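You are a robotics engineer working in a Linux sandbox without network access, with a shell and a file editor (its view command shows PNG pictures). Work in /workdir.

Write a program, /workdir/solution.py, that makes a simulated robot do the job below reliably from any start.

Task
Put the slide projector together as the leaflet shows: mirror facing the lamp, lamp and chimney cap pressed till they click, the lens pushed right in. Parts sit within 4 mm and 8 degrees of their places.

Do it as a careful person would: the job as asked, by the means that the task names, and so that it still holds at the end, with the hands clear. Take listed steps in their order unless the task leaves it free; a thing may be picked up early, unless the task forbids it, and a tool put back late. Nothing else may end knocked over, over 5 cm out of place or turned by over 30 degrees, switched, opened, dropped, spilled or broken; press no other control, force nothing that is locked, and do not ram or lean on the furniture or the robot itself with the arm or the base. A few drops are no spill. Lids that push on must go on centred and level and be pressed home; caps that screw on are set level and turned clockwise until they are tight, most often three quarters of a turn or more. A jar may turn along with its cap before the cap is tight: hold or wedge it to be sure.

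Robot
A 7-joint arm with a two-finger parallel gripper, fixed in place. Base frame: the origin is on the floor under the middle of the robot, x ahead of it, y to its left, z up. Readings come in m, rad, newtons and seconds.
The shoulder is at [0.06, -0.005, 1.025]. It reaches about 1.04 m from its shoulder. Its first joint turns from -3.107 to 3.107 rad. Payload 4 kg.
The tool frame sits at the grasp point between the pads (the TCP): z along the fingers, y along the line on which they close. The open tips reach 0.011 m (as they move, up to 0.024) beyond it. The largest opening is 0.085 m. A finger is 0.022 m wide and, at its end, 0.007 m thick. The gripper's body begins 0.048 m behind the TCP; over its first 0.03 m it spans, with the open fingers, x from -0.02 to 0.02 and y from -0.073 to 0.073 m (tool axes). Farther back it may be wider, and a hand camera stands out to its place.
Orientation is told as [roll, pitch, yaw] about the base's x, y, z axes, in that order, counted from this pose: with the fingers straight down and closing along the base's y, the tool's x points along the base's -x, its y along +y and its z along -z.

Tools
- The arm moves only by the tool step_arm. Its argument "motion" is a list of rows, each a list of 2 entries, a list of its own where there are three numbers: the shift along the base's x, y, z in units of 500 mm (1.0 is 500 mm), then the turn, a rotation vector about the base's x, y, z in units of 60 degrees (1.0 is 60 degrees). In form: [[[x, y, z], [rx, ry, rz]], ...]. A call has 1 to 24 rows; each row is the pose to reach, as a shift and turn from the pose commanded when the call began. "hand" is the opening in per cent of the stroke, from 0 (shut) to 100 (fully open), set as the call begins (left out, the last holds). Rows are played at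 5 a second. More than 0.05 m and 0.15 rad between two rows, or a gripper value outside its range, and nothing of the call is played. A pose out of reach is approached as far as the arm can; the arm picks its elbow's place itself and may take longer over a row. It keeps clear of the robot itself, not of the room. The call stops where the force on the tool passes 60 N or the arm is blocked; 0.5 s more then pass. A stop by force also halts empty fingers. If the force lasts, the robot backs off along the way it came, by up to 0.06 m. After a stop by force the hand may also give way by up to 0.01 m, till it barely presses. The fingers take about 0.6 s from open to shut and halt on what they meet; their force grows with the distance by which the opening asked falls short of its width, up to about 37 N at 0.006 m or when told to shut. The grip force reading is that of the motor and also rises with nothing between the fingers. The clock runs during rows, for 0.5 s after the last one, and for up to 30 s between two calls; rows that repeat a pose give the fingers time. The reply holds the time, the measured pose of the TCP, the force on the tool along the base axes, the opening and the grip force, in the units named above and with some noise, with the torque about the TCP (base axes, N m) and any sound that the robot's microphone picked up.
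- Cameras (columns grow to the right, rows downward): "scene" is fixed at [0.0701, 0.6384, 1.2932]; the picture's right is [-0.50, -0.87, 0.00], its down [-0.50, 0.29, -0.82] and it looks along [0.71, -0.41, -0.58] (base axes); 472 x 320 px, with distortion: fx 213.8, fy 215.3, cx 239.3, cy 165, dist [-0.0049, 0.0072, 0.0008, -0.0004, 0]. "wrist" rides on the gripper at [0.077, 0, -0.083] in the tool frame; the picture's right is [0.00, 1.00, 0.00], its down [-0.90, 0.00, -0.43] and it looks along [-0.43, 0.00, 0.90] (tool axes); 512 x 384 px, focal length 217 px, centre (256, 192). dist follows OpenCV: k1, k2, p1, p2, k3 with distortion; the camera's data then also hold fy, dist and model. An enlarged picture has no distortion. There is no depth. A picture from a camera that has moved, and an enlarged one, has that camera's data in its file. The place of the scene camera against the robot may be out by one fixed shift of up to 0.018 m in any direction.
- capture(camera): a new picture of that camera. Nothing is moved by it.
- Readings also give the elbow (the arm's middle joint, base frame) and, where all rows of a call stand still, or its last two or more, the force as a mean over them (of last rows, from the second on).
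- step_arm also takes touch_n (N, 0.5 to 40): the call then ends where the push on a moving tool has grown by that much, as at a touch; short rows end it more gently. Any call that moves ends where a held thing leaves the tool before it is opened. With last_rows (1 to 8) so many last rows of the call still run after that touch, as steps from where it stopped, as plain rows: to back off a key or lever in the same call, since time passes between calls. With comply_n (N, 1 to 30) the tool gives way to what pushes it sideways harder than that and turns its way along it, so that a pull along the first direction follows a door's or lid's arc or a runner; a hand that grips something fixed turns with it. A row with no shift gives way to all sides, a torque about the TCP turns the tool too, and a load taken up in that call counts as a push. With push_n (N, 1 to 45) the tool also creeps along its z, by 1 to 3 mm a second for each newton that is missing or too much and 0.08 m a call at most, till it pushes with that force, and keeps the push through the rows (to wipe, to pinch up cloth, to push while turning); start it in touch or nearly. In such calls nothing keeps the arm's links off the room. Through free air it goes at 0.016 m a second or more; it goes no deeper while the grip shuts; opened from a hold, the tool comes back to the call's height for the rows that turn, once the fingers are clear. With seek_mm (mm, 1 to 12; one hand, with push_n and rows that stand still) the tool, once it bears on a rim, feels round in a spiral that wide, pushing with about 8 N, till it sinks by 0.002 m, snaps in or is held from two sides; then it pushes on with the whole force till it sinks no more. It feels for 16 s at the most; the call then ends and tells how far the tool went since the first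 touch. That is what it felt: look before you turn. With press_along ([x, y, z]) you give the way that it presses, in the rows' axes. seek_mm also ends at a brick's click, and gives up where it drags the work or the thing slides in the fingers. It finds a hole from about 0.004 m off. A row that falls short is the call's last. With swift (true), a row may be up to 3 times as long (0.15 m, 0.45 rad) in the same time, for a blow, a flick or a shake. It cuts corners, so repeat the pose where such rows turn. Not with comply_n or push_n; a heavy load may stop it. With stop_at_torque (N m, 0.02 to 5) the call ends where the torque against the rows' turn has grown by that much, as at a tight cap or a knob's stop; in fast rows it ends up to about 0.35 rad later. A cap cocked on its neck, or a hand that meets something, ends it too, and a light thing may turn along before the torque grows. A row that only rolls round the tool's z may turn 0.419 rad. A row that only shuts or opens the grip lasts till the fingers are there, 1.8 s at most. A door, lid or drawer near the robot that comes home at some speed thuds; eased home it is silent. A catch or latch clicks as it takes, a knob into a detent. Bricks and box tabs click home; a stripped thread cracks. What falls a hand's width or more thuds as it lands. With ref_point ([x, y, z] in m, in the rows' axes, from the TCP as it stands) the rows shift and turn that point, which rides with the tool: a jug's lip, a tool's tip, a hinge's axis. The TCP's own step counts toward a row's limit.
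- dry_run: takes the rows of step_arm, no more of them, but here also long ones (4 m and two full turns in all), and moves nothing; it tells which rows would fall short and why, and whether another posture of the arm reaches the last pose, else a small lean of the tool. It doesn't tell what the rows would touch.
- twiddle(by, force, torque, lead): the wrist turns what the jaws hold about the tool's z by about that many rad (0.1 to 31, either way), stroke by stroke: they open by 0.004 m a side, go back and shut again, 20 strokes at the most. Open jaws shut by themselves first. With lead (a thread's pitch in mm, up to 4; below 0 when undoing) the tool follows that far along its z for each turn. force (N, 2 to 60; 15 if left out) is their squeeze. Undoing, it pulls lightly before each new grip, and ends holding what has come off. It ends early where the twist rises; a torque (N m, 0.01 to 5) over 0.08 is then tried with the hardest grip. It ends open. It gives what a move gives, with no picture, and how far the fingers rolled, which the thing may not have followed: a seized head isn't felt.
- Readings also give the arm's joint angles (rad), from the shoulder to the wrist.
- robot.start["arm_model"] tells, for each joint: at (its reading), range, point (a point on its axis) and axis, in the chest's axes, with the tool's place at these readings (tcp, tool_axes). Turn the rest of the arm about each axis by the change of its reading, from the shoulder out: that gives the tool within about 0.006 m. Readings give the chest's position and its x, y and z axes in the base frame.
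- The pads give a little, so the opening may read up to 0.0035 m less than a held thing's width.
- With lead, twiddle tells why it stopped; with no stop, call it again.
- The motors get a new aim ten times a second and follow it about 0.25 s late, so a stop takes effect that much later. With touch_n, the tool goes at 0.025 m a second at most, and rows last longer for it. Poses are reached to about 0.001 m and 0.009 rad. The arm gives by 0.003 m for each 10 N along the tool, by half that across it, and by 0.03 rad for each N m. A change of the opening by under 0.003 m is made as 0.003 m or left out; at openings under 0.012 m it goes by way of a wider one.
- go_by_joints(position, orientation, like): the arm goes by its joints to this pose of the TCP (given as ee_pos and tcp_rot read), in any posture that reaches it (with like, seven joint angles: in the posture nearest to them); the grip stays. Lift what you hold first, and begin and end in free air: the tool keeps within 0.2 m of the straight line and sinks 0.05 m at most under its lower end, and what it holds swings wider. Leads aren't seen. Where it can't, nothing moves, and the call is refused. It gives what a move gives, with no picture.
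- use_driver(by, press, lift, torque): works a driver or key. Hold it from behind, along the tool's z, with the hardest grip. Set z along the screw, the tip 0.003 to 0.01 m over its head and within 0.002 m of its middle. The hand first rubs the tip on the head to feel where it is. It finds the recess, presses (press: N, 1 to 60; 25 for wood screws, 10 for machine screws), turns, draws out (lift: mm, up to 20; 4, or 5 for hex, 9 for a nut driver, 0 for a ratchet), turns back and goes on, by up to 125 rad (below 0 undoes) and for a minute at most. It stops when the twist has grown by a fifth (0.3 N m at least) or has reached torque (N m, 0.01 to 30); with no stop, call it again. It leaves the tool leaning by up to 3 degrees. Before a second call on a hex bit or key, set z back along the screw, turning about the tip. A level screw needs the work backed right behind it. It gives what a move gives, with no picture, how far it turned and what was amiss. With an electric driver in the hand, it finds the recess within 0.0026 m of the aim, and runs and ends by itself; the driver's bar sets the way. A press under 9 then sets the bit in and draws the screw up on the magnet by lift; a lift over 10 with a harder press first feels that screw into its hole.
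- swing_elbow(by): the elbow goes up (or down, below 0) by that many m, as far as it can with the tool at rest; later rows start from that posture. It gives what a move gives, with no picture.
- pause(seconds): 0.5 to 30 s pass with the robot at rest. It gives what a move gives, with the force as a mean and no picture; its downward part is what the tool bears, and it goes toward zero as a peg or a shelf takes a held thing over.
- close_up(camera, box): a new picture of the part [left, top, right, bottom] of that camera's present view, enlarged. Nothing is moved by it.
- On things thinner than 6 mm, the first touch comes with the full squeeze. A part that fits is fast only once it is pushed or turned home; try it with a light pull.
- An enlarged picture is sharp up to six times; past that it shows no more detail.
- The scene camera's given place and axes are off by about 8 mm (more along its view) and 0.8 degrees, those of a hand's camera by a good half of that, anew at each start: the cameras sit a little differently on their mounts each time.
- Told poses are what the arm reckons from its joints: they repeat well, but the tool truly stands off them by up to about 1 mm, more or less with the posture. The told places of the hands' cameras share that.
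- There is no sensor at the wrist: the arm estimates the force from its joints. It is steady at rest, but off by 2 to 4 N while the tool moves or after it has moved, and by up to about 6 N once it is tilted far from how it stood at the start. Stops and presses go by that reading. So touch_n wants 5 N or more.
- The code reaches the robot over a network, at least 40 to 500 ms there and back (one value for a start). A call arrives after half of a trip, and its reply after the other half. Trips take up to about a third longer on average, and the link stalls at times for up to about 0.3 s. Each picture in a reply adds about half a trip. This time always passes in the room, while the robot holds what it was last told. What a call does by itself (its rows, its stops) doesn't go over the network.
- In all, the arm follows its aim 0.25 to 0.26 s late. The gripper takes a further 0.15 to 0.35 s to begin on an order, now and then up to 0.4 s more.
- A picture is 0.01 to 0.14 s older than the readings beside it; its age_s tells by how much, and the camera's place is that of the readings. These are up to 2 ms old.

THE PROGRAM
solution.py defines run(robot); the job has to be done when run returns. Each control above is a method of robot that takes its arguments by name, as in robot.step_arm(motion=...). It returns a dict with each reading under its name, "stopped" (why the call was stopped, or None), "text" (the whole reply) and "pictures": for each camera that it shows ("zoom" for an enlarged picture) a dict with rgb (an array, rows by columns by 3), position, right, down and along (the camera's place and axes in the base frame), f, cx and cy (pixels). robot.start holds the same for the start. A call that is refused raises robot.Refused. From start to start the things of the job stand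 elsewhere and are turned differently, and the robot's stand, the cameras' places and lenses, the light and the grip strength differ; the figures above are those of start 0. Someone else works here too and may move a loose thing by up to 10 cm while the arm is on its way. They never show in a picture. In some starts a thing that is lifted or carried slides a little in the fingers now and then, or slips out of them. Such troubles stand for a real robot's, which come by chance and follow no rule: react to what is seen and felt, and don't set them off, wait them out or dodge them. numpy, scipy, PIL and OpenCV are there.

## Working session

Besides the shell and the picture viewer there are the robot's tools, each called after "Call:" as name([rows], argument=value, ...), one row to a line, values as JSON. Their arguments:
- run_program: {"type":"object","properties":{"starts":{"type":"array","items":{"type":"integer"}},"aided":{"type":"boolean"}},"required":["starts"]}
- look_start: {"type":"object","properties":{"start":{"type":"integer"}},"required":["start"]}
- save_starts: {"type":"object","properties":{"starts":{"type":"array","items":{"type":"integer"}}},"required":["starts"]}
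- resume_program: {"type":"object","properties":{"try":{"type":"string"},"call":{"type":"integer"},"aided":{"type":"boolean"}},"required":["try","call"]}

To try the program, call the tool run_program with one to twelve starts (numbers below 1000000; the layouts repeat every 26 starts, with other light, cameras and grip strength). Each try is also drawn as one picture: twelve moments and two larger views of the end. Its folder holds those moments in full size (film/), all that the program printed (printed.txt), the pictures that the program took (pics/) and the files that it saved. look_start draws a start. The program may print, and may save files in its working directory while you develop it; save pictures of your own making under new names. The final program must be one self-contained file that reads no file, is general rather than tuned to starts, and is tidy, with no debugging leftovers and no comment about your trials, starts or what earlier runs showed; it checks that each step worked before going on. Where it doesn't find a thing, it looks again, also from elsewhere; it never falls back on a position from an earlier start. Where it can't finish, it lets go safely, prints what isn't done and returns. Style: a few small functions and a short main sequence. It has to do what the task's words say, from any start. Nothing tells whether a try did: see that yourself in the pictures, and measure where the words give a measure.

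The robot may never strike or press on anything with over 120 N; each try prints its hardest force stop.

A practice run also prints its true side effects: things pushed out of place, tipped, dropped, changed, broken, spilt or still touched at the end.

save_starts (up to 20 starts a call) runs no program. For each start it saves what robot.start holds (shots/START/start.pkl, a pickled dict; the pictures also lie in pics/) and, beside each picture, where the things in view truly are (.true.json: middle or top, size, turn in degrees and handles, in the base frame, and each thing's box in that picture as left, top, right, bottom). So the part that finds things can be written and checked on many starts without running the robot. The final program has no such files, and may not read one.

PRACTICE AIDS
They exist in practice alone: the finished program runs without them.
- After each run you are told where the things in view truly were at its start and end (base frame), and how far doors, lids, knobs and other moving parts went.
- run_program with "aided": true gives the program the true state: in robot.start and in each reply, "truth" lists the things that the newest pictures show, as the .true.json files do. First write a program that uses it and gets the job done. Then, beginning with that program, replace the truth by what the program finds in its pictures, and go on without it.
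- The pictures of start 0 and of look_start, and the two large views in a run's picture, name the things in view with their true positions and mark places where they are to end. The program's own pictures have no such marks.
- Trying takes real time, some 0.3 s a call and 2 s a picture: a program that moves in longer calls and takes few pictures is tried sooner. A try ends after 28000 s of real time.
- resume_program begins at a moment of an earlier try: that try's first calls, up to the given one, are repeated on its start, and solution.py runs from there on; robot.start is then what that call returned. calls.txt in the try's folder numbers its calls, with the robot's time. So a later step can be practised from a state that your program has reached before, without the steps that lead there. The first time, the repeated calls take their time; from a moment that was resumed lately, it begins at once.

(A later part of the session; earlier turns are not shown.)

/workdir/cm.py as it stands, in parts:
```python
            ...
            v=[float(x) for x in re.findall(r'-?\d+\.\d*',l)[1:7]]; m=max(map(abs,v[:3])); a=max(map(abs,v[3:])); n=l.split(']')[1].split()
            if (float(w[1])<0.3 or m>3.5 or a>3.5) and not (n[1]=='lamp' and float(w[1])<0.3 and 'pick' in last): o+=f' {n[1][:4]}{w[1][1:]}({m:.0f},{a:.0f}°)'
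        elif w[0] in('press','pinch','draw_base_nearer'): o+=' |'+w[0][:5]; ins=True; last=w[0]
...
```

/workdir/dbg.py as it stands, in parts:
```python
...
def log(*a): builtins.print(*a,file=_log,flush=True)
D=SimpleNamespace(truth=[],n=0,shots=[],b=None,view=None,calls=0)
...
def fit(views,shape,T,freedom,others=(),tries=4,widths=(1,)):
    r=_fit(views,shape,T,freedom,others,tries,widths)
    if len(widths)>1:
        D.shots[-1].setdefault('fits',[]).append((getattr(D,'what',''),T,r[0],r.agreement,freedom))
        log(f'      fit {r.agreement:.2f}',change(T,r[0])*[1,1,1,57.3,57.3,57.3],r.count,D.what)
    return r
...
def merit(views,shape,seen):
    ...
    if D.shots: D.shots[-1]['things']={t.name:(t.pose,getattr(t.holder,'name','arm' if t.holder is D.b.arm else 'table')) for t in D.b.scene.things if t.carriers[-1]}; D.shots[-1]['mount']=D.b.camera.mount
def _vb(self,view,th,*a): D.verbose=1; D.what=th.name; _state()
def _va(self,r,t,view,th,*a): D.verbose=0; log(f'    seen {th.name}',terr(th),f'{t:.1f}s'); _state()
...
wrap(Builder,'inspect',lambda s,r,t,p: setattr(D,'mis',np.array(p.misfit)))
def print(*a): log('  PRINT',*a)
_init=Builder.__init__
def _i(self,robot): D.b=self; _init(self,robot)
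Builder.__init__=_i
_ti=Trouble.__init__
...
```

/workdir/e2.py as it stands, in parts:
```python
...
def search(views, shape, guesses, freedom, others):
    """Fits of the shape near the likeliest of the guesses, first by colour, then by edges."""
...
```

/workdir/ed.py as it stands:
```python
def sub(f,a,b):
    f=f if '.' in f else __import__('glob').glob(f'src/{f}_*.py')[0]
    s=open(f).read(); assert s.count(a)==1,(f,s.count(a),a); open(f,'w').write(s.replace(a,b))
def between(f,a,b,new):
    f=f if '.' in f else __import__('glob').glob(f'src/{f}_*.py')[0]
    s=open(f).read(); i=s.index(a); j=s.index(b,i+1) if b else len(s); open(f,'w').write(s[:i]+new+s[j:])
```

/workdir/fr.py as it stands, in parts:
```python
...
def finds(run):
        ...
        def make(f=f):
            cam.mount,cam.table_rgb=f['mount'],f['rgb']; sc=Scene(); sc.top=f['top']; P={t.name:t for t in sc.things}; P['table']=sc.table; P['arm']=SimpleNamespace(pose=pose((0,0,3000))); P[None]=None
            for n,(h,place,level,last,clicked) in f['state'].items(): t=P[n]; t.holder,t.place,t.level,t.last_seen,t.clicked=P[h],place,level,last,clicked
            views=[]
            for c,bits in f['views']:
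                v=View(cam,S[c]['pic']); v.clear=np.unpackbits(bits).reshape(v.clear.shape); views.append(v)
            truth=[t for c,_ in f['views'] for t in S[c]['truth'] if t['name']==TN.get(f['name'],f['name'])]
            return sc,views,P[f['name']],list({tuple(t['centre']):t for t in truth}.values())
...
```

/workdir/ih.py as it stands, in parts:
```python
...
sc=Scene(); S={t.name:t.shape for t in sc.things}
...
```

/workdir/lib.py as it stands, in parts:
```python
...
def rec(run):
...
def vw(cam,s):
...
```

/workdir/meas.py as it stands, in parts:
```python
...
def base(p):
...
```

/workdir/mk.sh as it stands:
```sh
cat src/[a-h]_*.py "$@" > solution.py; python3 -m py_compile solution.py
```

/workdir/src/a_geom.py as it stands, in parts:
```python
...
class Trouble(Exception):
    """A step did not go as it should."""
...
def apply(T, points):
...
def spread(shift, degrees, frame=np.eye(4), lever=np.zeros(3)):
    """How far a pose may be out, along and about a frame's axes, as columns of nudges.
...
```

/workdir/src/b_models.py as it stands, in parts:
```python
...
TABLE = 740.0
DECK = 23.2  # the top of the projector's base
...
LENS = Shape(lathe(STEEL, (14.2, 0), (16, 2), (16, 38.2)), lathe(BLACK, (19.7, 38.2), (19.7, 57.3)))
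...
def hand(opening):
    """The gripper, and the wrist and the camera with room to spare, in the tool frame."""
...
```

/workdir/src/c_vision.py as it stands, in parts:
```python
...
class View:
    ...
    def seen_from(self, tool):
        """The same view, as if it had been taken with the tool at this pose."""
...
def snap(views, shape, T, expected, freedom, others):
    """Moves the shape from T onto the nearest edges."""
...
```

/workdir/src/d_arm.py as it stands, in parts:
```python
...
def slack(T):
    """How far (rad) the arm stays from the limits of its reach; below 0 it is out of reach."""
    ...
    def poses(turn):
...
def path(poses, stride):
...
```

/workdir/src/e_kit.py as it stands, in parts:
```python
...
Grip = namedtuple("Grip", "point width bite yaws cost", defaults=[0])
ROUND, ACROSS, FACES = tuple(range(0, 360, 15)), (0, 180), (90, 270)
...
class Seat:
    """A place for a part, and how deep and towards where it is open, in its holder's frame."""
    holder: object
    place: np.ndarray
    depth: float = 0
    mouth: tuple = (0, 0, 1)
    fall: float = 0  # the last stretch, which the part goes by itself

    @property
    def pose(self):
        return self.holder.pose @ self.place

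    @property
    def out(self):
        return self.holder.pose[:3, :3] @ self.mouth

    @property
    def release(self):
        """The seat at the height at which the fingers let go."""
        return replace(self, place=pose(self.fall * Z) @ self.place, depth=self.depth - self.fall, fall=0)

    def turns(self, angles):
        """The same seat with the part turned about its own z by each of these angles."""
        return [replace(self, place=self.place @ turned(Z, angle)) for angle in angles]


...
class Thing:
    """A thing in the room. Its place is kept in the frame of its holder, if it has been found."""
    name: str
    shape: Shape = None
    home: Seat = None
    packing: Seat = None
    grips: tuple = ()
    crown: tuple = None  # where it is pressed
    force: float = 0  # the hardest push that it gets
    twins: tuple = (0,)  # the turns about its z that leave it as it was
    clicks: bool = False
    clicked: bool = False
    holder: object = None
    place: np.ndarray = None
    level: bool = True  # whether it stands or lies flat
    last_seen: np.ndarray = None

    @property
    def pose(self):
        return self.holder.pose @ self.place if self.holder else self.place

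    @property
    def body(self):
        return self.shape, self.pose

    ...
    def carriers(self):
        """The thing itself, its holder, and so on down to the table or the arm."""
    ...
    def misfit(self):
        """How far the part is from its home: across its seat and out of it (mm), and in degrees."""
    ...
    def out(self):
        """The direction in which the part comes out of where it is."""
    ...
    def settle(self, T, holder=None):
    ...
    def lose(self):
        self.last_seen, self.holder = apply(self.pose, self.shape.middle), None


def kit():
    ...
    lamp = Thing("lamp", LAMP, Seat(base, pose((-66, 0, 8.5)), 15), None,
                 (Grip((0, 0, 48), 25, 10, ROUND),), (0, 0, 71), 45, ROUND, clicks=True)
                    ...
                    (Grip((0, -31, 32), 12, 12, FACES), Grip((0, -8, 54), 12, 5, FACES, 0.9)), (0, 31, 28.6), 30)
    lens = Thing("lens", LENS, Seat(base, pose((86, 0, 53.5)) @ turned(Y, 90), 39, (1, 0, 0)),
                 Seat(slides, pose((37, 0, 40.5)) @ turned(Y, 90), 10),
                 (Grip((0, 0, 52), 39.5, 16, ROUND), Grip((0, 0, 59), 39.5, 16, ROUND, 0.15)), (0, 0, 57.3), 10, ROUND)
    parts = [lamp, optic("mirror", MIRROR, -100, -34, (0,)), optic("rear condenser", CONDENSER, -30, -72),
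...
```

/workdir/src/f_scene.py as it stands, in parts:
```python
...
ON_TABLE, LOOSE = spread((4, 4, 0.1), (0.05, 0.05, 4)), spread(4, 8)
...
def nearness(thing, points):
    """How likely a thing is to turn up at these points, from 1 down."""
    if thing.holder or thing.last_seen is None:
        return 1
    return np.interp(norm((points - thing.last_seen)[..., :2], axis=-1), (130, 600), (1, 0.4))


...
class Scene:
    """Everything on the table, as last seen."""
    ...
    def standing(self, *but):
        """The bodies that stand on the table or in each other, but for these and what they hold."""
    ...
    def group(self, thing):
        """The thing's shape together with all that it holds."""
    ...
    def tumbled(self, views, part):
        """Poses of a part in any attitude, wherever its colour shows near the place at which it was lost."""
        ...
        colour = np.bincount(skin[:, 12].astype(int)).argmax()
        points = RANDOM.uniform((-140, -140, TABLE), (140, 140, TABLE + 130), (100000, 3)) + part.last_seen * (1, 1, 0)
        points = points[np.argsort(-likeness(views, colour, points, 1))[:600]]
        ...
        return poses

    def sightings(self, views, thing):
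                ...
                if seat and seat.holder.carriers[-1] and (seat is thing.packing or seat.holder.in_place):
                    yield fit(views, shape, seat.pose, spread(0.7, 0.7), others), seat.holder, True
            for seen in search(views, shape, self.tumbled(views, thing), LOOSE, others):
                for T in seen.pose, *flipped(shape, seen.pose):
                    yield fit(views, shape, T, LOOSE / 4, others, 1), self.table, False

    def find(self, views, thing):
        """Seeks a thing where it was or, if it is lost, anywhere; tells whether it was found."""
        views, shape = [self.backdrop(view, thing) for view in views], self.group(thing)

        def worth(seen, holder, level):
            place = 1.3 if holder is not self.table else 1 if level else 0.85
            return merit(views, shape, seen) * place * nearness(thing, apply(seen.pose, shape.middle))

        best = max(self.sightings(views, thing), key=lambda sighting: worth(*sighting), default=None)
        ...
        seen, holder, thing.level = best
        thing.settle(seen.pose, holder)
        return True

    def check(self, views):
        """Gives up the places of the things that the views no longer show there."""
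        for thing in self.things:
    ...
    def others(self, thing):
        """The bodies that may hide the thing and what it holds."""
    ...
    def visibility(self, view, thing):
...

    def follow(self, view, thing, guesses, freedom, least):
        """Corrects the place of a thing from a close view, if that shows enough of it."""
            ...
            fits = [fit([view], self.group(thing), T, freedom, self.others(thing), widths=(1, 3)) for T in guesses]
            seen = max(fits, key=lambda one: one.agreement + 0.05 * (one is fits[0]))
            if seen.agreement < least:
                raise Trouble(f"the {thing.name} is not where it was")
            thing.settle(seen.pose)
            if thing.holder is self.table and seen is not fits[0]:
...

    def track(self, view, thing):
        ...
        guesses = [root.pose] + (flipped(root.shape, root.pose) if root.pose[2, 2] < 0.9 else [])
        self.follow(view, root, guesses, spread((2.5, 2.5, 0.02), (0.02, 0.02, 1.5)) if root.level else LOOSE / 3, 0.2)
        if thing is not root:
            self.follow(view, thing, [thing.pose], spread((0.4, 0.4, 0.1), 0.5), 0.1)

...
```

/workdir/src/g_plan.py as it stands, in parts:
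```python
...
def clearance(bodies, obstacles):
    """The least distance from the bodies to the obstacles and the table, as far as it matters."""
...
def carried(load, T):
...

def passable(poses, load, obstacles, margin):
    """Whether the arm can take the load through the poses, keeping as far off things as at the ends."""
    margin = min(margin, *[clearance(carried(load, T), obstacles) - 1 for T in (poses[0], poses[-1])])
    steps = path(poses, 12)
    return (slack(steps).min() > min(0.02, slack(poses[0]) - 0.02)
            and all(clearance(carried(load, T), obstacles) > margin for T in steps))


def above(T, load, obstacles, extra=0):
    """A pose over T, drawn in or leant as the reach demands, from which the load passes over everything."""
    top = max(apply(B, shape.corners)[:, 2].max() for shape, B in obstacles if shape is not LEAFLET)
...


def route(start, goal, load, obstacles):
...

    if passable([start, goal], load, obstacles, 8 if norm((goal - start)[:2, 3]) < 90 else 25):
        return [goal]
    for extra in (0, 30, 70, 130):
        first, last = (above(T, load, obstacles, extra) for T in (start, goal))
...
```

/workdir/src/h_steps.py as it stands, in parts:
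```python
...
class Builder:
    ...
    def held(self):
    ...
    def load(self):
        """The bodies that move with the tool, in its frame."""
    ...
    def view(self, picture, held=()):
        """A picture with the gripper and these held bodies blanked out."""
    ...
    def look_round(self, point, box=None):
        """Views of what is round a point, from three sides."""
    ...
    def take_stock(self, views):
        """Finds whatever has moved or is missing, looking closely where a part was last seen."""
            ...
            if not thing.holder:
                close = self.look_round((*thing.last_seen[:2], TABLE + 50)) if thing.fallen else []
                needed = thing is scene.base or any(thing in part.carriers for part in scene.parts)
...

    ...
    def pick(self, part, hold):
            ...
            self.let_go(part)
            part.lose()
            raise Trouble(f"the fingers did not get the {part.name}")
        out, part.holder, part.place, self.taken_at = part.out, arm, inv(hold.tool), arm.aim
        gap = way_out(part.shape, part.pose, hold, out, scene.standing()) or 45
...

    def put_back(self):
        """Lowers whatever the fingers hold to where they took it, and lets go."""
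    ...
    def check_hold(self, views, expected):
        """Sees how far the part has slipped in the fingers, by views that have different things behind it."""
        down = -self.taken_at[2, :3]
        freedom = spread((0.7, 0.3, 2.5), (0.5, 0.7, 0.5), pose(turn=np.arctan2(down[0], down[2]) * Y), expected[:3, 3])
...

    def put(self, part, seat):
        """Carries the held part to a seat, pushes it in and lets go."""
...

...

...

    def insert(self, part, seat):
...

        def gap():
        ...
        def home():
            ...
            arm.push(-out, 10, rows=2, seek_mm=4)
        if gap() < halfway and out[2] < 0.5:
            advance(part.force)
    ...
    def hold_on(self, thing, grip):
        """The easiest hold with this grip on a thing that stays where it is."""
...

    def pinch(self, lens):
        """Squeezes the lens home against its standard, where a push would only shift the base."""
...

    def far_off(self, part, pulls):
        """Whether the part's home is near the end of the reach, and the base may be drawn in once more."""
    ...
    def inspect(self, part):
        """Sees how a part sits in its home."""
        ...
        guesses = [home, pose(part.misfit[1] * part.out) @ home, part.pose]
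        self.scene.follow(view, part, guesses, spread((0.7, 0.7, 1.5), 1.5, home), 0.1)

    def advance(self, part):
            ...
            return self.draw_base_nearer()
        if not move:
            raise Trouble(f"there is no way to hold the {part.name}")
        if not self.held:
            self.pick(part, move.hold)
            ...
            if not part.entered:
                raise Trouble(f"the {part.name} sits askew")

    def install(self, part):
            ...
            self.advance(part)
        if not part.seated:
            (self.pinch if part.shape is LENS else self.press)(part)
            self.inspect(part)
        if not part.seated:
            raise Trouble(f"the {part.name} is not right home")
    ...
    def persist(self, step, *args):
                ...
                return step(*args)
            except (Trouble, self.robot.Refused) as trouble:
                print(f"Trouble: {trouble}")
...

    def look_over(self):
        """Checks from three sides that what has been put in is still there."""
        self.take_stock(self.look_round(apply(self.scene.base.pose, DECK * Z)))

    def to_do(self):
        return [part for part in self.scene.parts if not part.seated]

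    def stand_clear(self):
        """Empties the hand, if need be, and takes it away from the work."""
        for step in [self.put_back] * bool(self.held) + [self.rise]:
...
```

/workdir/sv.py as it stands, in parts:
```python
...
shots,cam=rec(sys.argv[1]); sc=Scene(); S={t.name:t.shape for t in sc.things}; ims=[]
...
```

```bash
cd /workdir && cat > e7.py <<'E'
from ed import *
sub('e','''    last_seen: np.ndarray = None
''','')
sub('e','''    """A thing in the room. Its place is kept in the frame of its holder, if it has been found."""''',
'''    """A thing in the room. Its place is kept in its holder's frame; without a holder, it is where it was lost."""''')
sub('e','''    @property
    def body(self):
        return self.shape, self.pose
''','''    @property
    def body(self):
        return self.shape, self.pose

    @property
    def middle(self):
        return apply(self.pose, self.shape.middle)
''')
sub('e','''    @property
    def fallen(self):
        """Whether it is a part that has been lost, and may lie in any way."""
        return bool(self.home) and self.last_seen is not None
''','''    @property
    def lost(self):
        return not self.holder and self.place is not None

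    @property
    def fallen(self):
        """Whether it is a part that has been lost, and may lie in any way."""
        return bool(self.home) and self.lost
''')
sub('e','''        self.last_seen, self.holder = apply(self.pose, self.shape.middle), None
''','''        self.place, self.holder = self.pose, None
''')
sub('f','''    if thing.holder or thing.last_seen is None:
        return 1
    return np.interp(norm((points - thing.last_seen)[..., :2], axis=-1), (130, 600), (1, 0.4))
''','''    return np.interp(norm((points - thing.middle)[..., :2], axis=-1), (130, 600), (1, 0.4)) if thing.lost else 1
''')
sub('f','part.last_seen * (1, 1, 0)','part.middle * (1, 1, 0)')
sub('f','''            for seen in search(views, shape, self.tumbled(views, thing), LOOSE, others):
''','''            yield fit(views, shape, thing.pose, LOOSE, others), self.table, False
            for seen in search(views, shape, self.tumbled(views, thing), LOOSE, others):
''')
sub('f','''            place = 1.3 if holder is not self.table else 1 if level else 0.85
            return merit(views, shape, seen) * place * nearness(thing, apply(seen.pose, shape.middle))
''','''            odds = 1.3 if holder is not self.table else 1 if level else 0.85 * self.borne(thing, seen.pose)
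            return merit(views, shape, seen) * odds * nearness(thing, apply(seen.pose, shape.middle))
''')
sub('f','''    def find(self, views, thing):
''','''    def borne(self, thing, T):
        """How likely a thing is to rest at this pose, neither in the air nor in the table, from 1 down."""
        sunk = TABLE - apply(T, thing.shape.corners)[:, 2].min()
        return np.interp(max(sunk, clearance([(thing.shape, T)], self.standing(thing))), (4, 12), (1, 0.3))

    def find(self, views, thing):
''')
sub('f','''            if seen.agreement < least:
                raise Trouble(f"the {thing.name} is not where it was")
''','''            if seen.agreement < least:
                raise thing.astray("is not where it was")
''')
sub('e','''        self.place, self.holder = self.pose, None
''','''        self.place, self.holder = self.pose, None

    def astray(self, how):
        """The trouble to raise when the thing is not as was thought. A part will then be sought anew."""
        if self.home:
            self.lose()
        return Trouble(f"the {self.name} {how}")
''')
sub('h','self.look_round((*thing.last_seen[:2], TABLE + 50))','self.look_round((*thing.middle[:2], TABLE + 50))')
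sub('h','''            part.lose()
            raise Trouble(f"the fingers did not get the {part.name}")
''','''            raise part.astray("is not between the fingers")
''')
sub('h','''            part.lose()
            raise Trouble(f"the {part.name} is not under the fingers")
''','''            raise part.astray("is not under the fingers")
''')
sub('h','''                raise Trouble(f"the {part.name} sits askew")
''','''                raise part.astray("sits askew")
''')
sub('h','''        if not move:
            raise Trouble(f"there is no way to hold the {part.name}")
''','''        if not move and self.held:
            self.put_back()
        if not move:
            raise part.astray("cannot be brought home from where it is")
''')
between('h','''        down = -self.taken_at[2, :3]''','''    def put(self, part, seat):''','''        views, down = [view.seen_from(np.eye(4)) for view in views], -self.taken_at[2, :3]
        shape, lever, sag = self.held.shape, expected[:3, 3], pose(turn=np.arctan2(down[0], down[2]) * Y)
        slid = fit(views, shape, expected, spread((0.7, 0.3, 2.5), (0.5, 0.7, 0.5), sag, lever), widths=(1, 3))
        swung = fit(views, shape, expected, spread((4, 0.3, 4), (0.5, 8, 0.5), sag, lever), widths=(1, 2))
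        seen = swung if swung.agreement > slid.agreement + 0.2 else slid
        if views[1:] and seen.agreement < 0.24:
            self.put_back()
            raise Trouble("the part has turned in the fingers")
        self.held.place = seen.pose

''')
sub('dbg.py','t.place,t.level,t.last_seen,t.clicked','t.place,t.level,None,t.clicked')
sub('dbg.py',"if len(widths)>1:\n","if len(widths)>1 and (widths[1]==3 or r.agreement>D.last+0.2):\n        D.last=r.agreement\n")
sub('fr.py','t=P[n]; t.holder,t.place,t.level,t.last_seen,t.clicked=P[h],place,level,last,clicked','t=P[n]; t.holder,t.place,t.level,t.clicked=P[h],(pose(last-t.shape.middle) if h is None and last is not None else place),level,clicked')
E
python3 e7.py && sh mk.sh dbg.py && ls -d runs/02[679]* runs/030* | tr '\n' ' '; (python3 t6.py 031_start21 031_start6 027_start1 027_start15 > o1.txt 2>&1 &); python3 t6.py 027_start16 027_start6 028_start10 028_start21; sleep 5; cat o1.txt
```

```text
runs/026_start1 runs/026_start10 runs/026_start11 runs/026_start18 runs/026_start19 runs/026_start22 runs/026_start3 runs/026_start5 runs/026_start6 runs/026_start7 runs/026_start8 runs/026_start9 runs/027_start1 runs/027_start15 runs/027_start16 runs/027_start6 runs/029_start21 runs/030_start21 027_start16  lamlam#46:0.33 mirmir#126:0.46 frocon#197:0.37 heafil#259:0.42(e1 t171/9 False) hoohoo#326:0.31 chicap#376:0.37 slicar#431:0.32 lenlen#519:0.24
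027_start6  lamlam#47:0.33 mirmir#98:0.49(e2 t178/0 False) reacon#168:0.22(e14 t90/114 True) frocon#265:0.21(e20 t180/0 True) heafil#321:0.43(e2 t179/0 False) hoohoo#372:0.33 chicap#419:0.35 slicar#475:0.35 firsli#576:0.38 secsli#631:0.41(e3 t40/39 False) lenlen#710:0.16(e256 t90/139 True)
028_start10  secsli#363:0.33
028_start21  chicap#176:0.40
031_start21  hoohoo#134:0.34
031_start6  frocon#118:0.27
027_start1  lamlam#64:0.40 mirmir#119:0.49 frocon#185:0.44 heafil#251:0.49(e1 t179/0 False) hoohoo#298:0.44 chicap#379:0.40(e1 t10/0 False) slicar#431:0.38 lenlen#509:0.42
027_start15  lamlam#47:0.42 reacon#134:0.39 frocon#183:0.17(e33 t90/27 True) heafil#234:0.50 hoohoo#284:0.44 lenlen#488:0.28(e896 t180/114 True)
```

```bash
cd /workdir && awk '/== lens/{f=1} f' runs/031_start14/log.txt | sed 's/ J \[[^]]*\]//' | cut -c1-190 | awk '/put/{f=1} f' | head -48; cat > le.py <<'E'
# true end offsets of the parts, from the last pictures: le.py RUN
import sys,glob,pickle,numpy as np
for f in sorted(glob.glob(f'runs/{sys.argv[1]}*/shots.pkl')):
    S=pickle.load(open(f,'rb'))['shots']; T={}
    for s in S[-3:]:
        for t in s['truth']: T[t['name'],tuple(t['centre'])]=t
    b=[t for t in T.values() if t['name']=='projector base']
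    if not b: continue
    b=b[0]; a=np.radians(b['yaw']); R=np.array([[np.cos(a),np.sin(a),0],[-np.sin(a),np.cos(a),0],[0,0,1]]); o=''
    for t in sorted(T.values(),key=lambda t:t['name']):
        if t['name'] in('projection lens','lamp hood','slide carrier','mountain slide','chimney cap'):
            p=R@(np.array(t['centre'])-b['centre'])*1e3; o+=f" {t['name'].split()[-1]}({p[0]:.1f},{p[1]:.0f},{t['centre'][2]*1e3:.0f},t{t['tilt']})"
    print(f.split('/')[1][4:],o)
E
python3 le.py 031; python3 le.py 028 | grep -o "^start[0-9]*\|lens([^)]*)" | tr '\n' ' '
```

```text
   put
  #226 479.6s 13 [723.2  50.  921.5] [ -0.   0. 147.] F [ 0.7  0.7 -0.4] w 39.4
  #227 pic
      fit 0.60 [-0.2 -0.3 -0.   0.   0.   0.4] 186 base
    seen base err [1.2 1.1 0.5] yaw 0.1 tilt 0.1/0 0.4s
      fit 0.72 [ 0.4 -0.   0.   0.  -0.   0.2] 162 slide block
    seen slide block err [ 2.   0.  -4.4] yaw 0.2 tilt 0.1/0 0.2s
      fit 0.60 [-0. -0. -0.  0.  0.  0.] 186 base
    seen base err [1.2 1.1 0.5] yaw 0.2 tilt 0.1/0 0.4s
      fit 0.72 [ 0.7  0.6  0.1 -0.2 -0.  -0.3] 79 lens
    hold lens slid [0.2 1.3 0.9] err [ 0.5 -0.9 -0.7] 7] yaw -26.0 tilt 89.9/1
  #228 486.4s 4 touch_n=14 [723.3  50.9 805.4] [  0.   0. 147.] F [0.5 0.8 0.4] w 39.4
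  #229 pic
      fit 0.75 [ 0.8  0.6 -0.1 -0.2 -0.1 -0.3] 160 lens
    hold lens slid [0.1 1.8 0.8] err [ 0.7 -1.4 -0.8] 8] yaw -68.0 tilt 90.0/1
      fit 0.49 [ 0.5  0.  -0.   0.   0.  -0. ] 24 base
    seen base err [1.7 1.2 0.5] yaw 0.2 tilt 0.1/0 0.1s
  #230 488.0s 2 touch_n=8 [719.6  53.9 805.2] [ -0.   0. 147.] F [1.5 0.3 0.5] w 39.4
   insert
  #231 490.6s 3 touch_n=7 [681.9  76.8 805.6] [  0.   0. 147.] F [ 2.7 -1.9  1.3] w 39.4
  #232 491.6s 2 touch_n=10 [681.9  76.8 805.7] [  0.   0. 147.] F [ 2.9 -2.3  1.2] w 39.4
   /insert [ 0.9 -0.9  0.2]
  #233 493.5s 2 hand=50.9 [681.9  76.9 805.7] [  0.   0. 147.] F [0.4 1.1 1.9] w 43.2
  #234 495.2s 5 [680.2  78.7 845.2] [  0.   0. 147.] F [0.7 1.  1.8] w 43.5
   /put 
   inspect
  #235 pic
      fit 0.41 [-0.7  0.3 -0.  -0.   0.  -0. ] 342 base
    seen base err [1.  1.5 0.5] yaw 0.1 tilt 0.1/0 0.5s
      fit 0.63 [-0.3 -0.5  0.8 -0.3 -0.7 -0. ] 85 lens
      fit 0.56 [ 0.4 -0.5  0.2 -0.5 -0.8 -0.4] 68 lens
      fit 0.58 [ 1.2 -0.7  0.  -0.3 -0.6  0.2] 68 lens
    seen lens err [1.7 0.5 1.9] yaw 17.7 tilt 89.2/3 0.5s
   /inspect 
  INSTALLED lens [1.3 0.8 0.8] False
  #236 498.4s 6 [540.4 144.9 918.2] [-10.   2. 116.] F [ 1.5  1.8 -0.1] w 43.5
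  #237 pic
  #238 501.6s 11 [541.7 144.5 913.7] [   0.   10. -163.] F [0.3 0.8 1.5] w 43.2
  #239 pic
  #240 504.8s 11 [541.4 144.1 917.4] [ 10.   2. -83.] F [ 2.  -0.1 -0.1] w 43.5
  #241 pic
    find base 0 True 0.29 level err [1.6 0.8 0.6] yaw -0.0 tilt 0.1/0 1.1s
    find leaflet 0 True 0.37 level err [-20.8   4.2   0.6] yaw 90.8 tilt 0.1/0 0.2s
    find slide block 0 True 0.39 level err [ 1.8  0.1 -4.4] yaw 0.1 tilt 0.1/0 0.1s
    find optics block 0 True 0.51 level err [ 1.   1.2 -0.3] yaw 0.1 tilt 0.1/0 0.2s
  #242 508.3s 2 [541.9 143.6 957.2] [ 10.   2. -83.] F [0.8 0.1 0.8] w 43.2
  #243 509.9s 5 [ 490.7  129.7 1075. ] [  0.  -0. -83.] F [ 1.1 -0.7  0.7] w 43.2
  PRINT The projector is put together.
start1  cap(-66.1,1,858,t0) hood(-37.3,0,809,t0) slide(65.5,1,794,t0) slide(66.2,-62,794,t0) lens(114.2,-1,793,t2) carrier(65.4,-30,777,t0)
start10  cap(-66.4,-1,858,t0) hood(-36.7,-1,809,t0) slide(65.8,-1,794,t0) slide(66.7,-62,794,t0) lens(114.2,0,793,t6) carrier(66.7,-31,777,t0)
start11  cap(-67.1,1,858,t0) hood(-37.6,0,809,t0) slide(64.8,2,794,t0) slide(65.9,-60,794,t0) lens(113.6,2,793,t5) carrier(65.6,-30,777,t0)
start14  cap(-65.5,0,858,t0) hood(-36.1,-0,809,t0) slide(66.8,-1,794,t0) slide(65.8,-62,794,t0) slide(66.6,-61,794,t0) lens(117.6,1,793,t11) carrier(66.7,-31,777,t0)
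start15  cap(-67.1,-0,858,t0) hood(-37.1,-0,809,t0) slide(67.1,-1,794,t0) slide(66.9,-62,794,t0) lens(113.2,1,793,t3) carrier(66.5,-31,777,t0)
start18  cap(-67.0,0,858,t0) hood(-37.0,-0,809,t0) slide(65.6,-0,794,t0) slide(65.4,-63,794,t0) lens(113.8,1,793,t2) carrier(65.8,-31,777,t0)
start20  cap(-67.1,0,858,t0) hood(-36.7,0,809,t0) slide(67.1,-0,794,t0) slide(67.1,-62,794,t0) lens(113.9,0,793,t3) carrier(66.9,-31,777,t0)
start21  cap(-290.6,15,751,t0) hood(-9.9,-148,785,t0) slide(-168.3,242,769,t1) slide(-203.8,256,769,t1) lens(-258.0,276,781,t0) carrier(-121.9,237,773,t0)
start22  cap(-65.7,-0,858,t0) hood(-35.9,0,809,t0) slide(66.5,-1,794,t0) slide(66.4,-64,794,t0) lens(113.8,-1,793,t2) carrier(65.6,-32,777,t0)
start6  cap(-66.6,0,858,t0) hood(-37.7,1,809,t0) slide(64.9,1,794,t0) slide(64.3,-61,794,t0) lens(113.4,0,793,t2) carrier(65.0,-30,777,t0)
start7  cap(-67.0,0,858,t0) hood(-37.0,1,809,t0) slide(67.0,-1,794,t0) slide(64.9,-63,794,t0) lens(114.0,-2,793,t5) carrier(65.4,-32,777,t0)
start8  cap(-66.6,-0,858,t0) hood(-37.3,-0,809,t0) slide(64.8,-1,794,t0) slide(66.2,-61,794,t0) lens(115.1,0,793,t2) carrier(66.0,-31,777,t0)
start10 lens(163.5,-1,909,t6) lens(161.6,-2,794,t5) lens(110.6,-3,793,t11) start15 lens(161.3,2,910,t0) lens(162.3,2,794,t0) lens(113.2,1,793,t2) start16 lens(152.1,47,909,t1) lens(163.6,-1,795,t1) lens(113.9,-1,793,t2) start17 lens(121.8,28,908,t5) lens(162.8,2,793,t1) lens(115.0,-0,793,t4) start20 lens(-361.4,-196,781,t0) start21 lens(-258.0,276,781,t0) start22 lens(115.1,9,909,t5) lens(162.8,-2,791,t3) lens(114.8,-1,793,t1) start24 lens(165.0,-2,908,t5) lens(161.9,-2,794,t0) lens(114.0,-1,793,t3) start25 lens(162.6,1,910,t1) lens(161.6,1,793,t1) lens(113.8,0,793,t3) start3 lens(161.6,2,909,t1) lens(160.8,1,793,t1) lens(114.4,-0,793,t4) start7 lens(162.0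,-2,909,t1) lens(162.0,-2,794,t1) lens(114.0,-2,793,t3) start8 lens(123.1,29,909,t1) lens(161.5,0,794,t1) lens(115.1,0,793,t2) 
```

```bash
cd /workdir && cat > le2.py <<'E'
import sys,glob,pickle,numpy as np
for f in sorted(glob.glob(f'runs/{sys.argv[1]}*/shots.pkl')):
    S=pickle.load(open(f,'rb'))['shots']; o=''
    for s in S[-4:]:
        b=[t for t in s['truth'] if t['name']=='projector base']; l=[t for t in s['truth'] if t['name']=='projection lens']
        if b and l:
            b,t=b[0],l[0]; a=np.radians(b['yaw']); R=np.array([[np.cos(a),np.sin(a),0],[-np.sin(a),np.cos(a),0],[0,0,1]]); p=R@(np.array(t['centre'])-b['centre'])*1e3
            o+=f" {p[0]:.1f}/t{t['tilt']}"
    L=open(f.replace('shots.pkl','log.txt')).read().split('== lens')[-1].split('   insert')[-1].split('/insert')
    import re
    print(f.split('/')[1][4:],o,[ (re.search(r'F (\[.*?\])',l).group(1),'stop' in l) for l in L[0].split('\n') if ' F ' in l][-2:],L[1].split('\n')[0] if L[1:] else '')
print(t)
E
python3 le2.py 031 | grep -v start21; python3 sv.py 031_start14 235 237r 239r
```

```text
start1  114.2/t2 114.2/t2 114.2/t2 114.2/t2 [('[ 1.  -1.4 -0.3]', True), ('[ 7.5  0.1 -1.8]', False)]  [0.6 1.  0.8]
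start10  114.2/t6 114.2/t6 114.2/t6 114.2/t6 [('[-4.  -9.4 -2.2]', False), ('[-3.2 -8.1 -2.5]', False)]  [ 6.4 -3.2  1.2]
start11  113.6/t5 113.6/t5 113.6/t5 113.6/t5 [('[-7.3  6.  -1.5]', False), ('[-7.3  5.9 -1.2]', False)]  [ 3.5 -1.6  1.2]
start14  114.3/t3 117.6/t11 117.6/t11 117.6/t11 [('[ 2.7 -1.9  1.3]', False), ('[ 2.9 -2.3  1.2]', False)]  [ 0.9 -0.9  0.2]
start15  113.2/t3 113.2/t3 113.2/t3 113.2/t3 [('[ 2.9 -7.3  0.2]', False), ('[  3.5 -10.3  -0.7]', False)]  [0.4 0.2 0.3]
start18  113.8/t2 113.8/t2 113.8/t2 113.8/t2 [('[-3.1  2.8 -1.4]', False), ('[-5.4  3.8  0.4]', False)]  [ 0.2 -0.2  0.3]
start20  113.9/t3 113.9/t3 113.9/t3 113.9/t3 [('[-2.5  7.4 -0.8]', False), ('[-0.8 12.2 -2. ]', False)]  [0.3 1.  0.5]
start22  113.8/t2 113.8/t2 113.8/t2 113.8/t2 [('[-1.5  0.5  0.8]', True), ('[ 3.3  1.3 -1.1]', False)]  [1.3 0.8 0.1]
start6  113.4/t2 113.4/t2 113.4/t2 113.4/t2 [('[-4.1  4.  -0.2]', False), ('[-6.5  7.1  0.5]', False)]  [0.6 1.4 0.4]
start7  114.0/t5 114.0/t5 114.0/t5 114.0/t5 [('[-0.1 -4.3 -0.8]', False), ('[ 0.6 -7.6 -2.1]', False)]  [0.2 0.3 0.3]
start8  115.1/t2 115.1/t2 115.1/t2 115.1/t2 [('[-2.7 -6.6  0.3]', False), ('[ -2.6 -10.2   0.5]', False)]  [0.4 1.5 0.3]
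{'name': 'projection lens', 'centre': [0.697, -0.038, 0.793], 'size': [0.058, 0.04, 0.04], 'yaw': -98.0, 'tilt': 2, 'foot_top_z': [0.773, 0.814]}
```

View /workdir/m1.png

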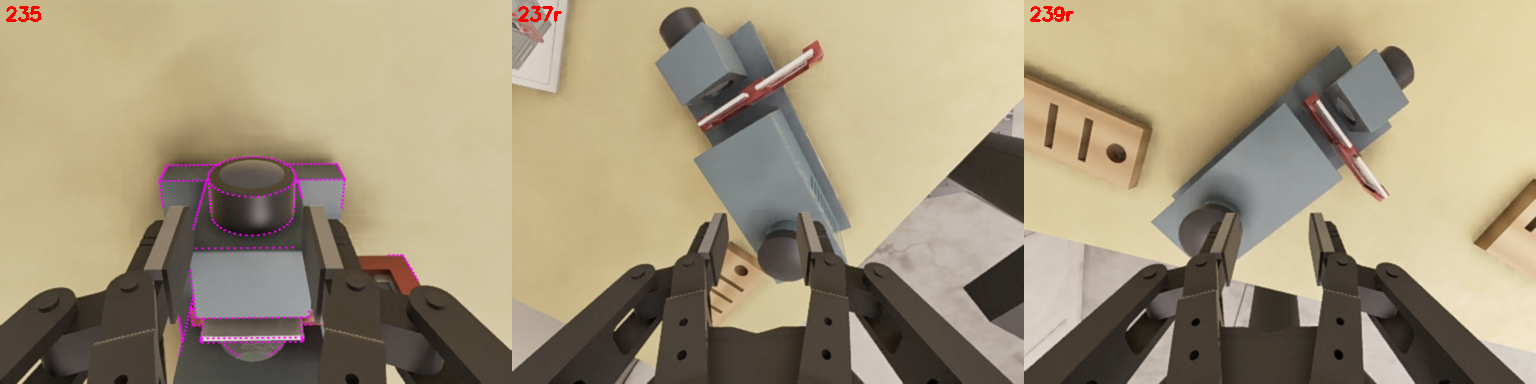

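```bash
cd /workdir && cat > z1.py <<'E'
from lib import *
shots,cam=rec('031_start14'); sc=Scene(); S={t.name:t.shape for t in sc.things}
for s in shots[-5:]: print(s['call'],[(t['centre'],t['yaw']) for t in s['truth'] if t['name'] in('projector base','projection lens')])
a,b=shots[-4],shots[-3]; A,B=vw(cam,a).tool,vw(cam,b).tool
for T in [A,*path([A,B],12)][:9]:
    print(T[:3,3].round(),{n:round(clearance([(hand(43),T)],[(S[n],P)]),1) for n,(P,h) in a['things'].items() if clearance([(hand(43),T)],[(S[n],P)])<15})
E
python3 z1.py; cat pt.py | head -50
```

```text
229 [([0.566, 0.15, 0.782], -33.0), ([0.704, 0.063, 0.793], -33.0)]
235 [([0.566, 0.15, 0.782], -33.0), ([0.662, 0.088, 0.793], -33.0)]
237 [([0.563, 0.151, 0.782], -34.0), ([0.661, 0.086, 0.793], -34.0)]
239 [([0.563, 0.151, 0.782], -34.0), ([0.661, 0.086, 0.793], -34.0)]
241 [([0.563, 0.151, 0.782], -34.0), ([0.661, 0.086, 0.793], -34.0)]
[681.  80. 845.] {'base': np.float64(-0.3), 'lens': np.float64(10.7)}
[673.  83. 850.] {'base': np.float64(3.7), 'lens': np.float64(13.9)}
[665.  87. 854.] {'base': np.float64(7.7)}
[657.  91. 858.] {'base': np.float64(11.6)}
[648.  95. 862.] {}
[640.  99. 867.] {}
[632. 103. 871.] {}
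[624. 107. 875.] {}
[615. 110. 880.] {}
# offline planning test over the 26 layouts
from lib import *
def layout(s):
    T={}
    for k in (s,s+26):
        for c in ['scene','wrist']:
            f=f'shots/{k}/pics/000_{c}.true.json'
            if os.path.exists(f):
                for t in json.load(open(f))['things']: T[t['name']]=t
    sc=Scene(); P={t.name:t for t in sc.things}
    def on(n): t=T[n]; return pose((t['centre'][0]*1e3,t['centre'][1]*1e3,TABLE))@turned(Z,t['yaw'])
    P['base'].settle(on('projector base'),sc.table); P['hood'].settle(on('lamp hood'),sc.table); P['chimney cap'].settle(on('chimney cap'),sc.table)
    P['lamp'].settle(on('projector lamp')@turned(Z,LF)@resting(LAMP,LYING[0]),sc.table)
    P['optics block'].settle(on('lamp mirror')@pose(34*X),sc.table); P['slide block'].settle(on('projection lens')@pose(-66*X),sc.table)
    far=max(T['projector base']['centre'][0]*1e3+220,T['chimney cap']['centre'][0]*1e3+80)
    P['leaflet'].settle(on('projector leaflet')@turned(Z,90)@pose(-97*X) if 'projector leaflet' in T else pose((far,T['projector base']['centre'][1]*1e3,TABLE)),sc.table)
    sc.top=np.uint8((GRID[...,0]>430)&(GRID[...,0]<1100)&(abs(GRID[...,1])<600))
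    return sc
class FakeArm:
    def __init__(s): s.pose=s.aim=pose((500,0,1000))@turned(Z,180)@DOWN; s.width=85
LF=90
if __name__=='__main__':
  for s in [int(a) for a in sys.argv[1:]] or range(26):
    b=Builder.__new__(Builder); b.scene=sc=layout(s); b.arm=arm=FakeArm(); b.whim=0; o=f'{s:2d}'; t0=time.time()
    def go(T): route(arm.aim,T,b.load,sc.standing()); arm.pose=arm.aim=T
    for part in sc.parts:
      tag=''
      for rep in range(3):
        if part.holder is part.home.holder: break
        p=b.plan(part,True)
        if not p and part.shape is LENS:
            try: b.hold_on(sc.base,Grip((108,0,76),51.2,8,ACROSS)); tag+='D'
            except Trouble: tag+='D!'
            sc.base.settle(pose(-35*X)@sc.base.pose); p=b.plan(part,True)
        p=p or b.plan(part,False)
        if p:
            h,seat,_=p; A=part.pose@h.tool; G=seat.pose; out=seat.out
            tag+='%d/%d'%(np.degrees(np.arccos(min(1,-A[2,2])))+.5,np.degrees(np.arccos(min(1,-(G@h.tool)[2,2])))+.5)+('' if h.cost==0 else f'c{h.cost*100:.0f}')+('>' if seat.holder is not part.home.holder else 't' if part.twins!=ROUND and not np.allclose(seat.place,part.home.place) else '')
            try:
                arm.width=opening(A,h.width,sc.standing()); A30=pose(30*approach(A))@A; go(above(A30,b.load,sc.standing())); go(A30)
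                arm.width=h.width; arm.pose=A; part.holder,part.place=arm,inv(h.tool)
                arm.pose=arm.aim=raised(A,way_out(part.shape,part.pose,h,Z,sc.standing()))
                H=pose(out*way_out(part.shape,G,h,out,sc.standing()))@G@h.tool
                go(above(H,b.load,sc.standing())); go(H); arm.pose=arm.aim=raised(G@h.tool,35)
            except Trouble as e: tag+='!'+str(e)[9:16]
        else: tag='NONE'; seat=part.home
        part.holder,part.place=seat.holder,seat.place
      o+=f' {tag:8s}'
    try: b.hold_on(sc.base,Grip(((85.4+153)/2,0,70),153-85.4,6,FACES)); o+=' P'
    except Trouble: o+=' noP'
```

```bash
cd /workdir && cat > t8.py <<'E'
from fr import *
# multi-view fits of the seated parts in the last look-over
for run in sys.argv[1:]:
    L=[f for f in finds(run) if f[0]=='base'][-1]; sc,views,th,tr=L[3](); sc.find(views,th); o=''
    for p in sc.parts:
        if not p.holder or not p.entered: continue
        vs=[v for v in views if sc.visibility(v,p)>8]
        if not vs: continue
        ot=sc.others(p); T=p.pose; a=snap(vs,p.shape,T,T,spread(.7,.5),ot); b=fit(vs,p.shape,T,spread((0.7,0.7,2.5),.7,T),ot,2); d=apply(inv(T)@b.pose,p.shape.middle)-p.shape.middle
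        o+=f' {p.name[:3]}{len(vs)}:{a.agreement:.2f}/{b.agreement:.2f}({norm(d[:2]):.1f},{d[2]:.1f})'.replace('0.','.')
    print(run[4:],o,flush=True)
E
(python3 t8.py 031_start14 031_start1 031_start10 031_start11 031_start15 > o1.txt &) ; python3 t8.py 031_start18 031_start20 031_start22 031_start6 031_start7 031_start8; cat o1.txt
```

```text
start18  hoo3:.45/.45(.2,-.1) chi3:.59/.59(.7,-.4) sli3:.40/.40(.2,-.2) fir3:.41/.41(.3,-.1) sec3:.52/.52(.2,-.0) len1:.30/.45(.3,-1.2)
start20  hoo3:.47/.47(.7,.2) chi3:.64/.65(.8,-.3) sli3:.53/.53(.3,-.1) fir3:.44/.48(.1,-.7) sec3:.45/.50(.4,-1.4) len1:.61/.66(.2,-1.0)
start22  hoo3:.28/.35(1.0,-.7) chi3:.51/.58(1.6,-.5) sli3:.45/.46(.3,-.7) fir3:.38/.42(.5,-.6) sec3:.46/.47(.2,-.4) len1:.11/.57(.3,-1.6)
start6  hoo3:.43/.43(.5,.2) chi2:.55/.55(.7,-.3) sli3:.38/.38(.2,-.1) fir3:.28/.30(.5,1.0) sec3:.42/.44(.6,-.5) len1:.43/.44(.3,-.7)
start7  hoo3:.44/.44(.2,.2) chi3:.77/.78(.4,-.5) sli3:.42/.43(.1,-.2) fir3:.51/.52(.1,-.5) sec2:.51/.56(.3,-1.1) len1:.51/.58(.1,-.5)
start8  hoo3:.45/.45(.2,.3) chi3:.57/.58(.5,.2) sli3:.53/.51(.2,1.0) fir3:.61/.64(.2,-1.1) sec1:.49/.50(.0,.4)
start14  hoo3:.49/.49(.3,.4) chi3:.69/.72(1.4,-.3) sli3:.51/.52(.4,.4) fir3:.64/.64(.6,-.5) sec3:.72/.73(.3,-.6) len2:.24/.73(.5,2.5)
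start1  hoo3:.40/.40(.1,.4) chi3:.65/.67(.8,-.6) sli3:.29/.43(1.6,-.1) fir3:.32/.40(1.4,-1.7) sec3:.34/.46(1.7,-.7) len1:.53/.59(.2,-1.0)
start10  hoo3:.36/.36(.1,-.1) chi3:.48/.49(.3,-.4) sli3:.34/.34(.5,.9) fir3:.38/.41(.8,-.9) sec3:.37/.40(.8,.3) len1:.11/.51(.2,-1.9)
start11  hoo3:.40/.41(.4,-.1) chi3:.58/.60(1.1,.2) sli3:.44/.46(.6,1.0) fir3:.44/.46(.8,-.1) sec3:.63/.65(.7,.1) len1:.52/.67(.3,-1.1)
start15  hoo3:.40/.40(.2,.1) chi3:.69/.70(.6,-.5) sli3:.42/.42(.2,.2) fir3:.45/.47(.1,-1.0) sec2:.53/.53(.3,-.4)
```

```bash
cd /workdir && cat > e8.py <<'E'
from ed import *
between('g','def passable(','def above(','''def passable(poses, load, obstacles, margin):
    """Whether the arm can take the load through the poses, this far off things, or less just over the ends."""
    steps = path(poses, 12)
    limits = [clearance(carried(load, T), obstacles) - 1 + 0.3 * norm((steps - T)[:, :2, 3], axis=1)
              for T in (poses[0], poses[-1])]
    return (slack(steps).min() > min(0.02, slack(poses[0]) - 0.02)
            and all(clearance(carried(load, T), obstacles) > min(margin, *near) for T, *near in zip(steps, *limits)))


''')
sub('g','''    if passable([start, goal], load, obstacles, 8 if norm((goal - start)[:2, 3]) < 90 else 25):
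        return [goal]
''','''    sideways = norm((goal - start)[:2, 3])
    hemmed_in = sideways > 15 and min(clearance(carried(load, T), obstacles) for T in (start, goal)) < 8
    if not hemmed_in and passable([start, goal], load, obstacles, 8 if sideways < 90 else 25):
        return [goal]
''')
between('f','    def follow(','            seen = max(fits','''    def follow(self, views, thing, guesses, freedom, least):
        """Corrects the place of a thing from close views, if they show enough of it."""
        views = [view for view in views if self.visibility(view, thing) > 5]
        if views:
            fits = [fit(views, self.group(thing), T, freedom, self.others(thing), widths=(1, 3)) for T in guesses]
''')
sub('f','''        self.follow(view, root, guesses, spread((2.5, 2.5, 0.02), (0.02, 0.02, 1.5)) if root.level else LOOSE / 3, 0.2)
''','''        freedom = spread((2.5, 2.5, 0.02), (0.02, 0.02, 1.5)) if root.level else LOOSE / 3
        self.follow([view], root, guesses, freedom, 0.2)
''')
sub('f','self.follow(view, thing, [thing.pose]','self.follow([view], thing, [thing.pose]')
sub('h','self.scene.follow(view, part, guesses','self.scene.follow([view], part, guesses')
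between('h','    def look_over(self):','    def to_do(','''    def look_over(self):
        """Checks from three sides that what has been put in is still there, and right home."""
        scene, views = self.scene, self.look_round(apply(self.scene.base.pose, DECK * Z))
        self.take_stock(views)
        for part in scene.parts:
            if part.seated:
                scene.follow(views, part, [part.pose], spread((0.4, 0.4, 1.5), 0.5, part.pose), 0)

''')
between('h','    def pinch(self, lens):','    def far_off(','')
sub('h','''        if not part.seated:
            (self.pinch if part.shape is LENS else self.press)(part)
            self.inspect(part)
''','''        if not part.seated:
            (self.press if part.crown else self.advance)(part)
''')
sub('h','''            raise part.astray("is not under the fingers")
''','''            raise part.astray("is not under the fingers")
        self.inspect(part)
''')
sub('e','''    lens = Thing("lens", LENS, Seat(base, pose((86, 0, 53.5))''','''    lens = Thing("lens", LENS, Seat(base, pose((85.2, 0, 53.5))''')
sub('e','''ROUND, 0.15)), (0, 0, 57.3), 10, ROUND)''','''ROUND, 0.15)), None, 10, ROUND)''')
sub('e','''    crown: tuple = None  # where it is pressed''','''    crown: tuple = None  # where it is pressed, if it goes in from above''')
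sub('h','''        if gap() < halfway and out[2] < 0.5:''','''        if gap() < halfway and not part.crown:''')
sub('f','''                    yield fit(views, shape, seat.pose, spread(0.7, 0.7), others), seat.holder, True
''','''                    yield fit(views, shape, seat.pose, spread(0.7, 0.7), others), seat.holder, True
''')
sub('f','''        thing.settle(seen.pose, holder)
        return True
''','''        thing.settle(seen.pose, holder)
        if thing.home and thing.home.holder.carriers[-1] and thing.at_home:
            thing.settle(seen.pose, thing.home.holder)
        return True
''')
sub('e','''    @property
    def entered(self):
''','''    @property
    def at_home(self):
        """Whether the part has its foot in its home, straight or not."""
        foot = (inv(self.home.pose) @ self.pose)[:3, 3]
        return norm(foot[:2]) < 5 and abs(foot[2]) < self.home.depth - 2 and self.misfit[2] < 20

    @property
    def entered(self):
''')
sub('dbg.py',"def _vb(self,view,th,*a)","def _vb(self,views,th,*a)")
sub('pt.py',"""    try: b.hold_on(sc.base,Grip(((85.4+153)/2,0,70),153-85.4,6,FACES)); o+=' P'
    except Trouble: o+=' noP'
""","")
E
python3 e8.py && sh mk.sh dbg.py && (python3 pt.py $(seq 0 12) > o1.txt &) ; python3 pt.py $(seq 13 25) > o2.txt; sleep 20; cat o1.txt o2.txt | grep -c . ; cat o1.txt o2.txt | grep '!\|NONE' | tr -s ' '
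```

```text
26
18 0/0>30/60c15 15/15 15/15 15/15 15/15 45/45c43>!no room0/0 15/15 0/0 0/0t 0/0t 0/0c24 13
19 30/60c15 0/0 0/0 0/0 0/0 NONE 15/15 0/0 0/0t 0/0t 0/0c24 44
```

```bash
cd /workdir && cat > e9.py <<'E'
from ed import *
sub('h','except (Trouble, self.robot.Refused) as trouble:','except (Trouble, ValueError, self.robot.Refused) as trouble:')
sub('dbg.py',"def print(*a): log('  PRINT',*a)","def print(*a):\n    import sys\n    if isinstance(sys.exc_info()[1],ValueError): log(traceback.format_exc())\n    log('  PRINT',*a)")
sub('cm.py',"not (n[1]=='lamp' and float(w[1])<0.3 and 'pick' in last)","not (n[1]=='lamp' and float(w[1])>0.25 and a<4)")
E
python3 e9.py && sh mk.sh dbg.py
```

```text
(no output)
```

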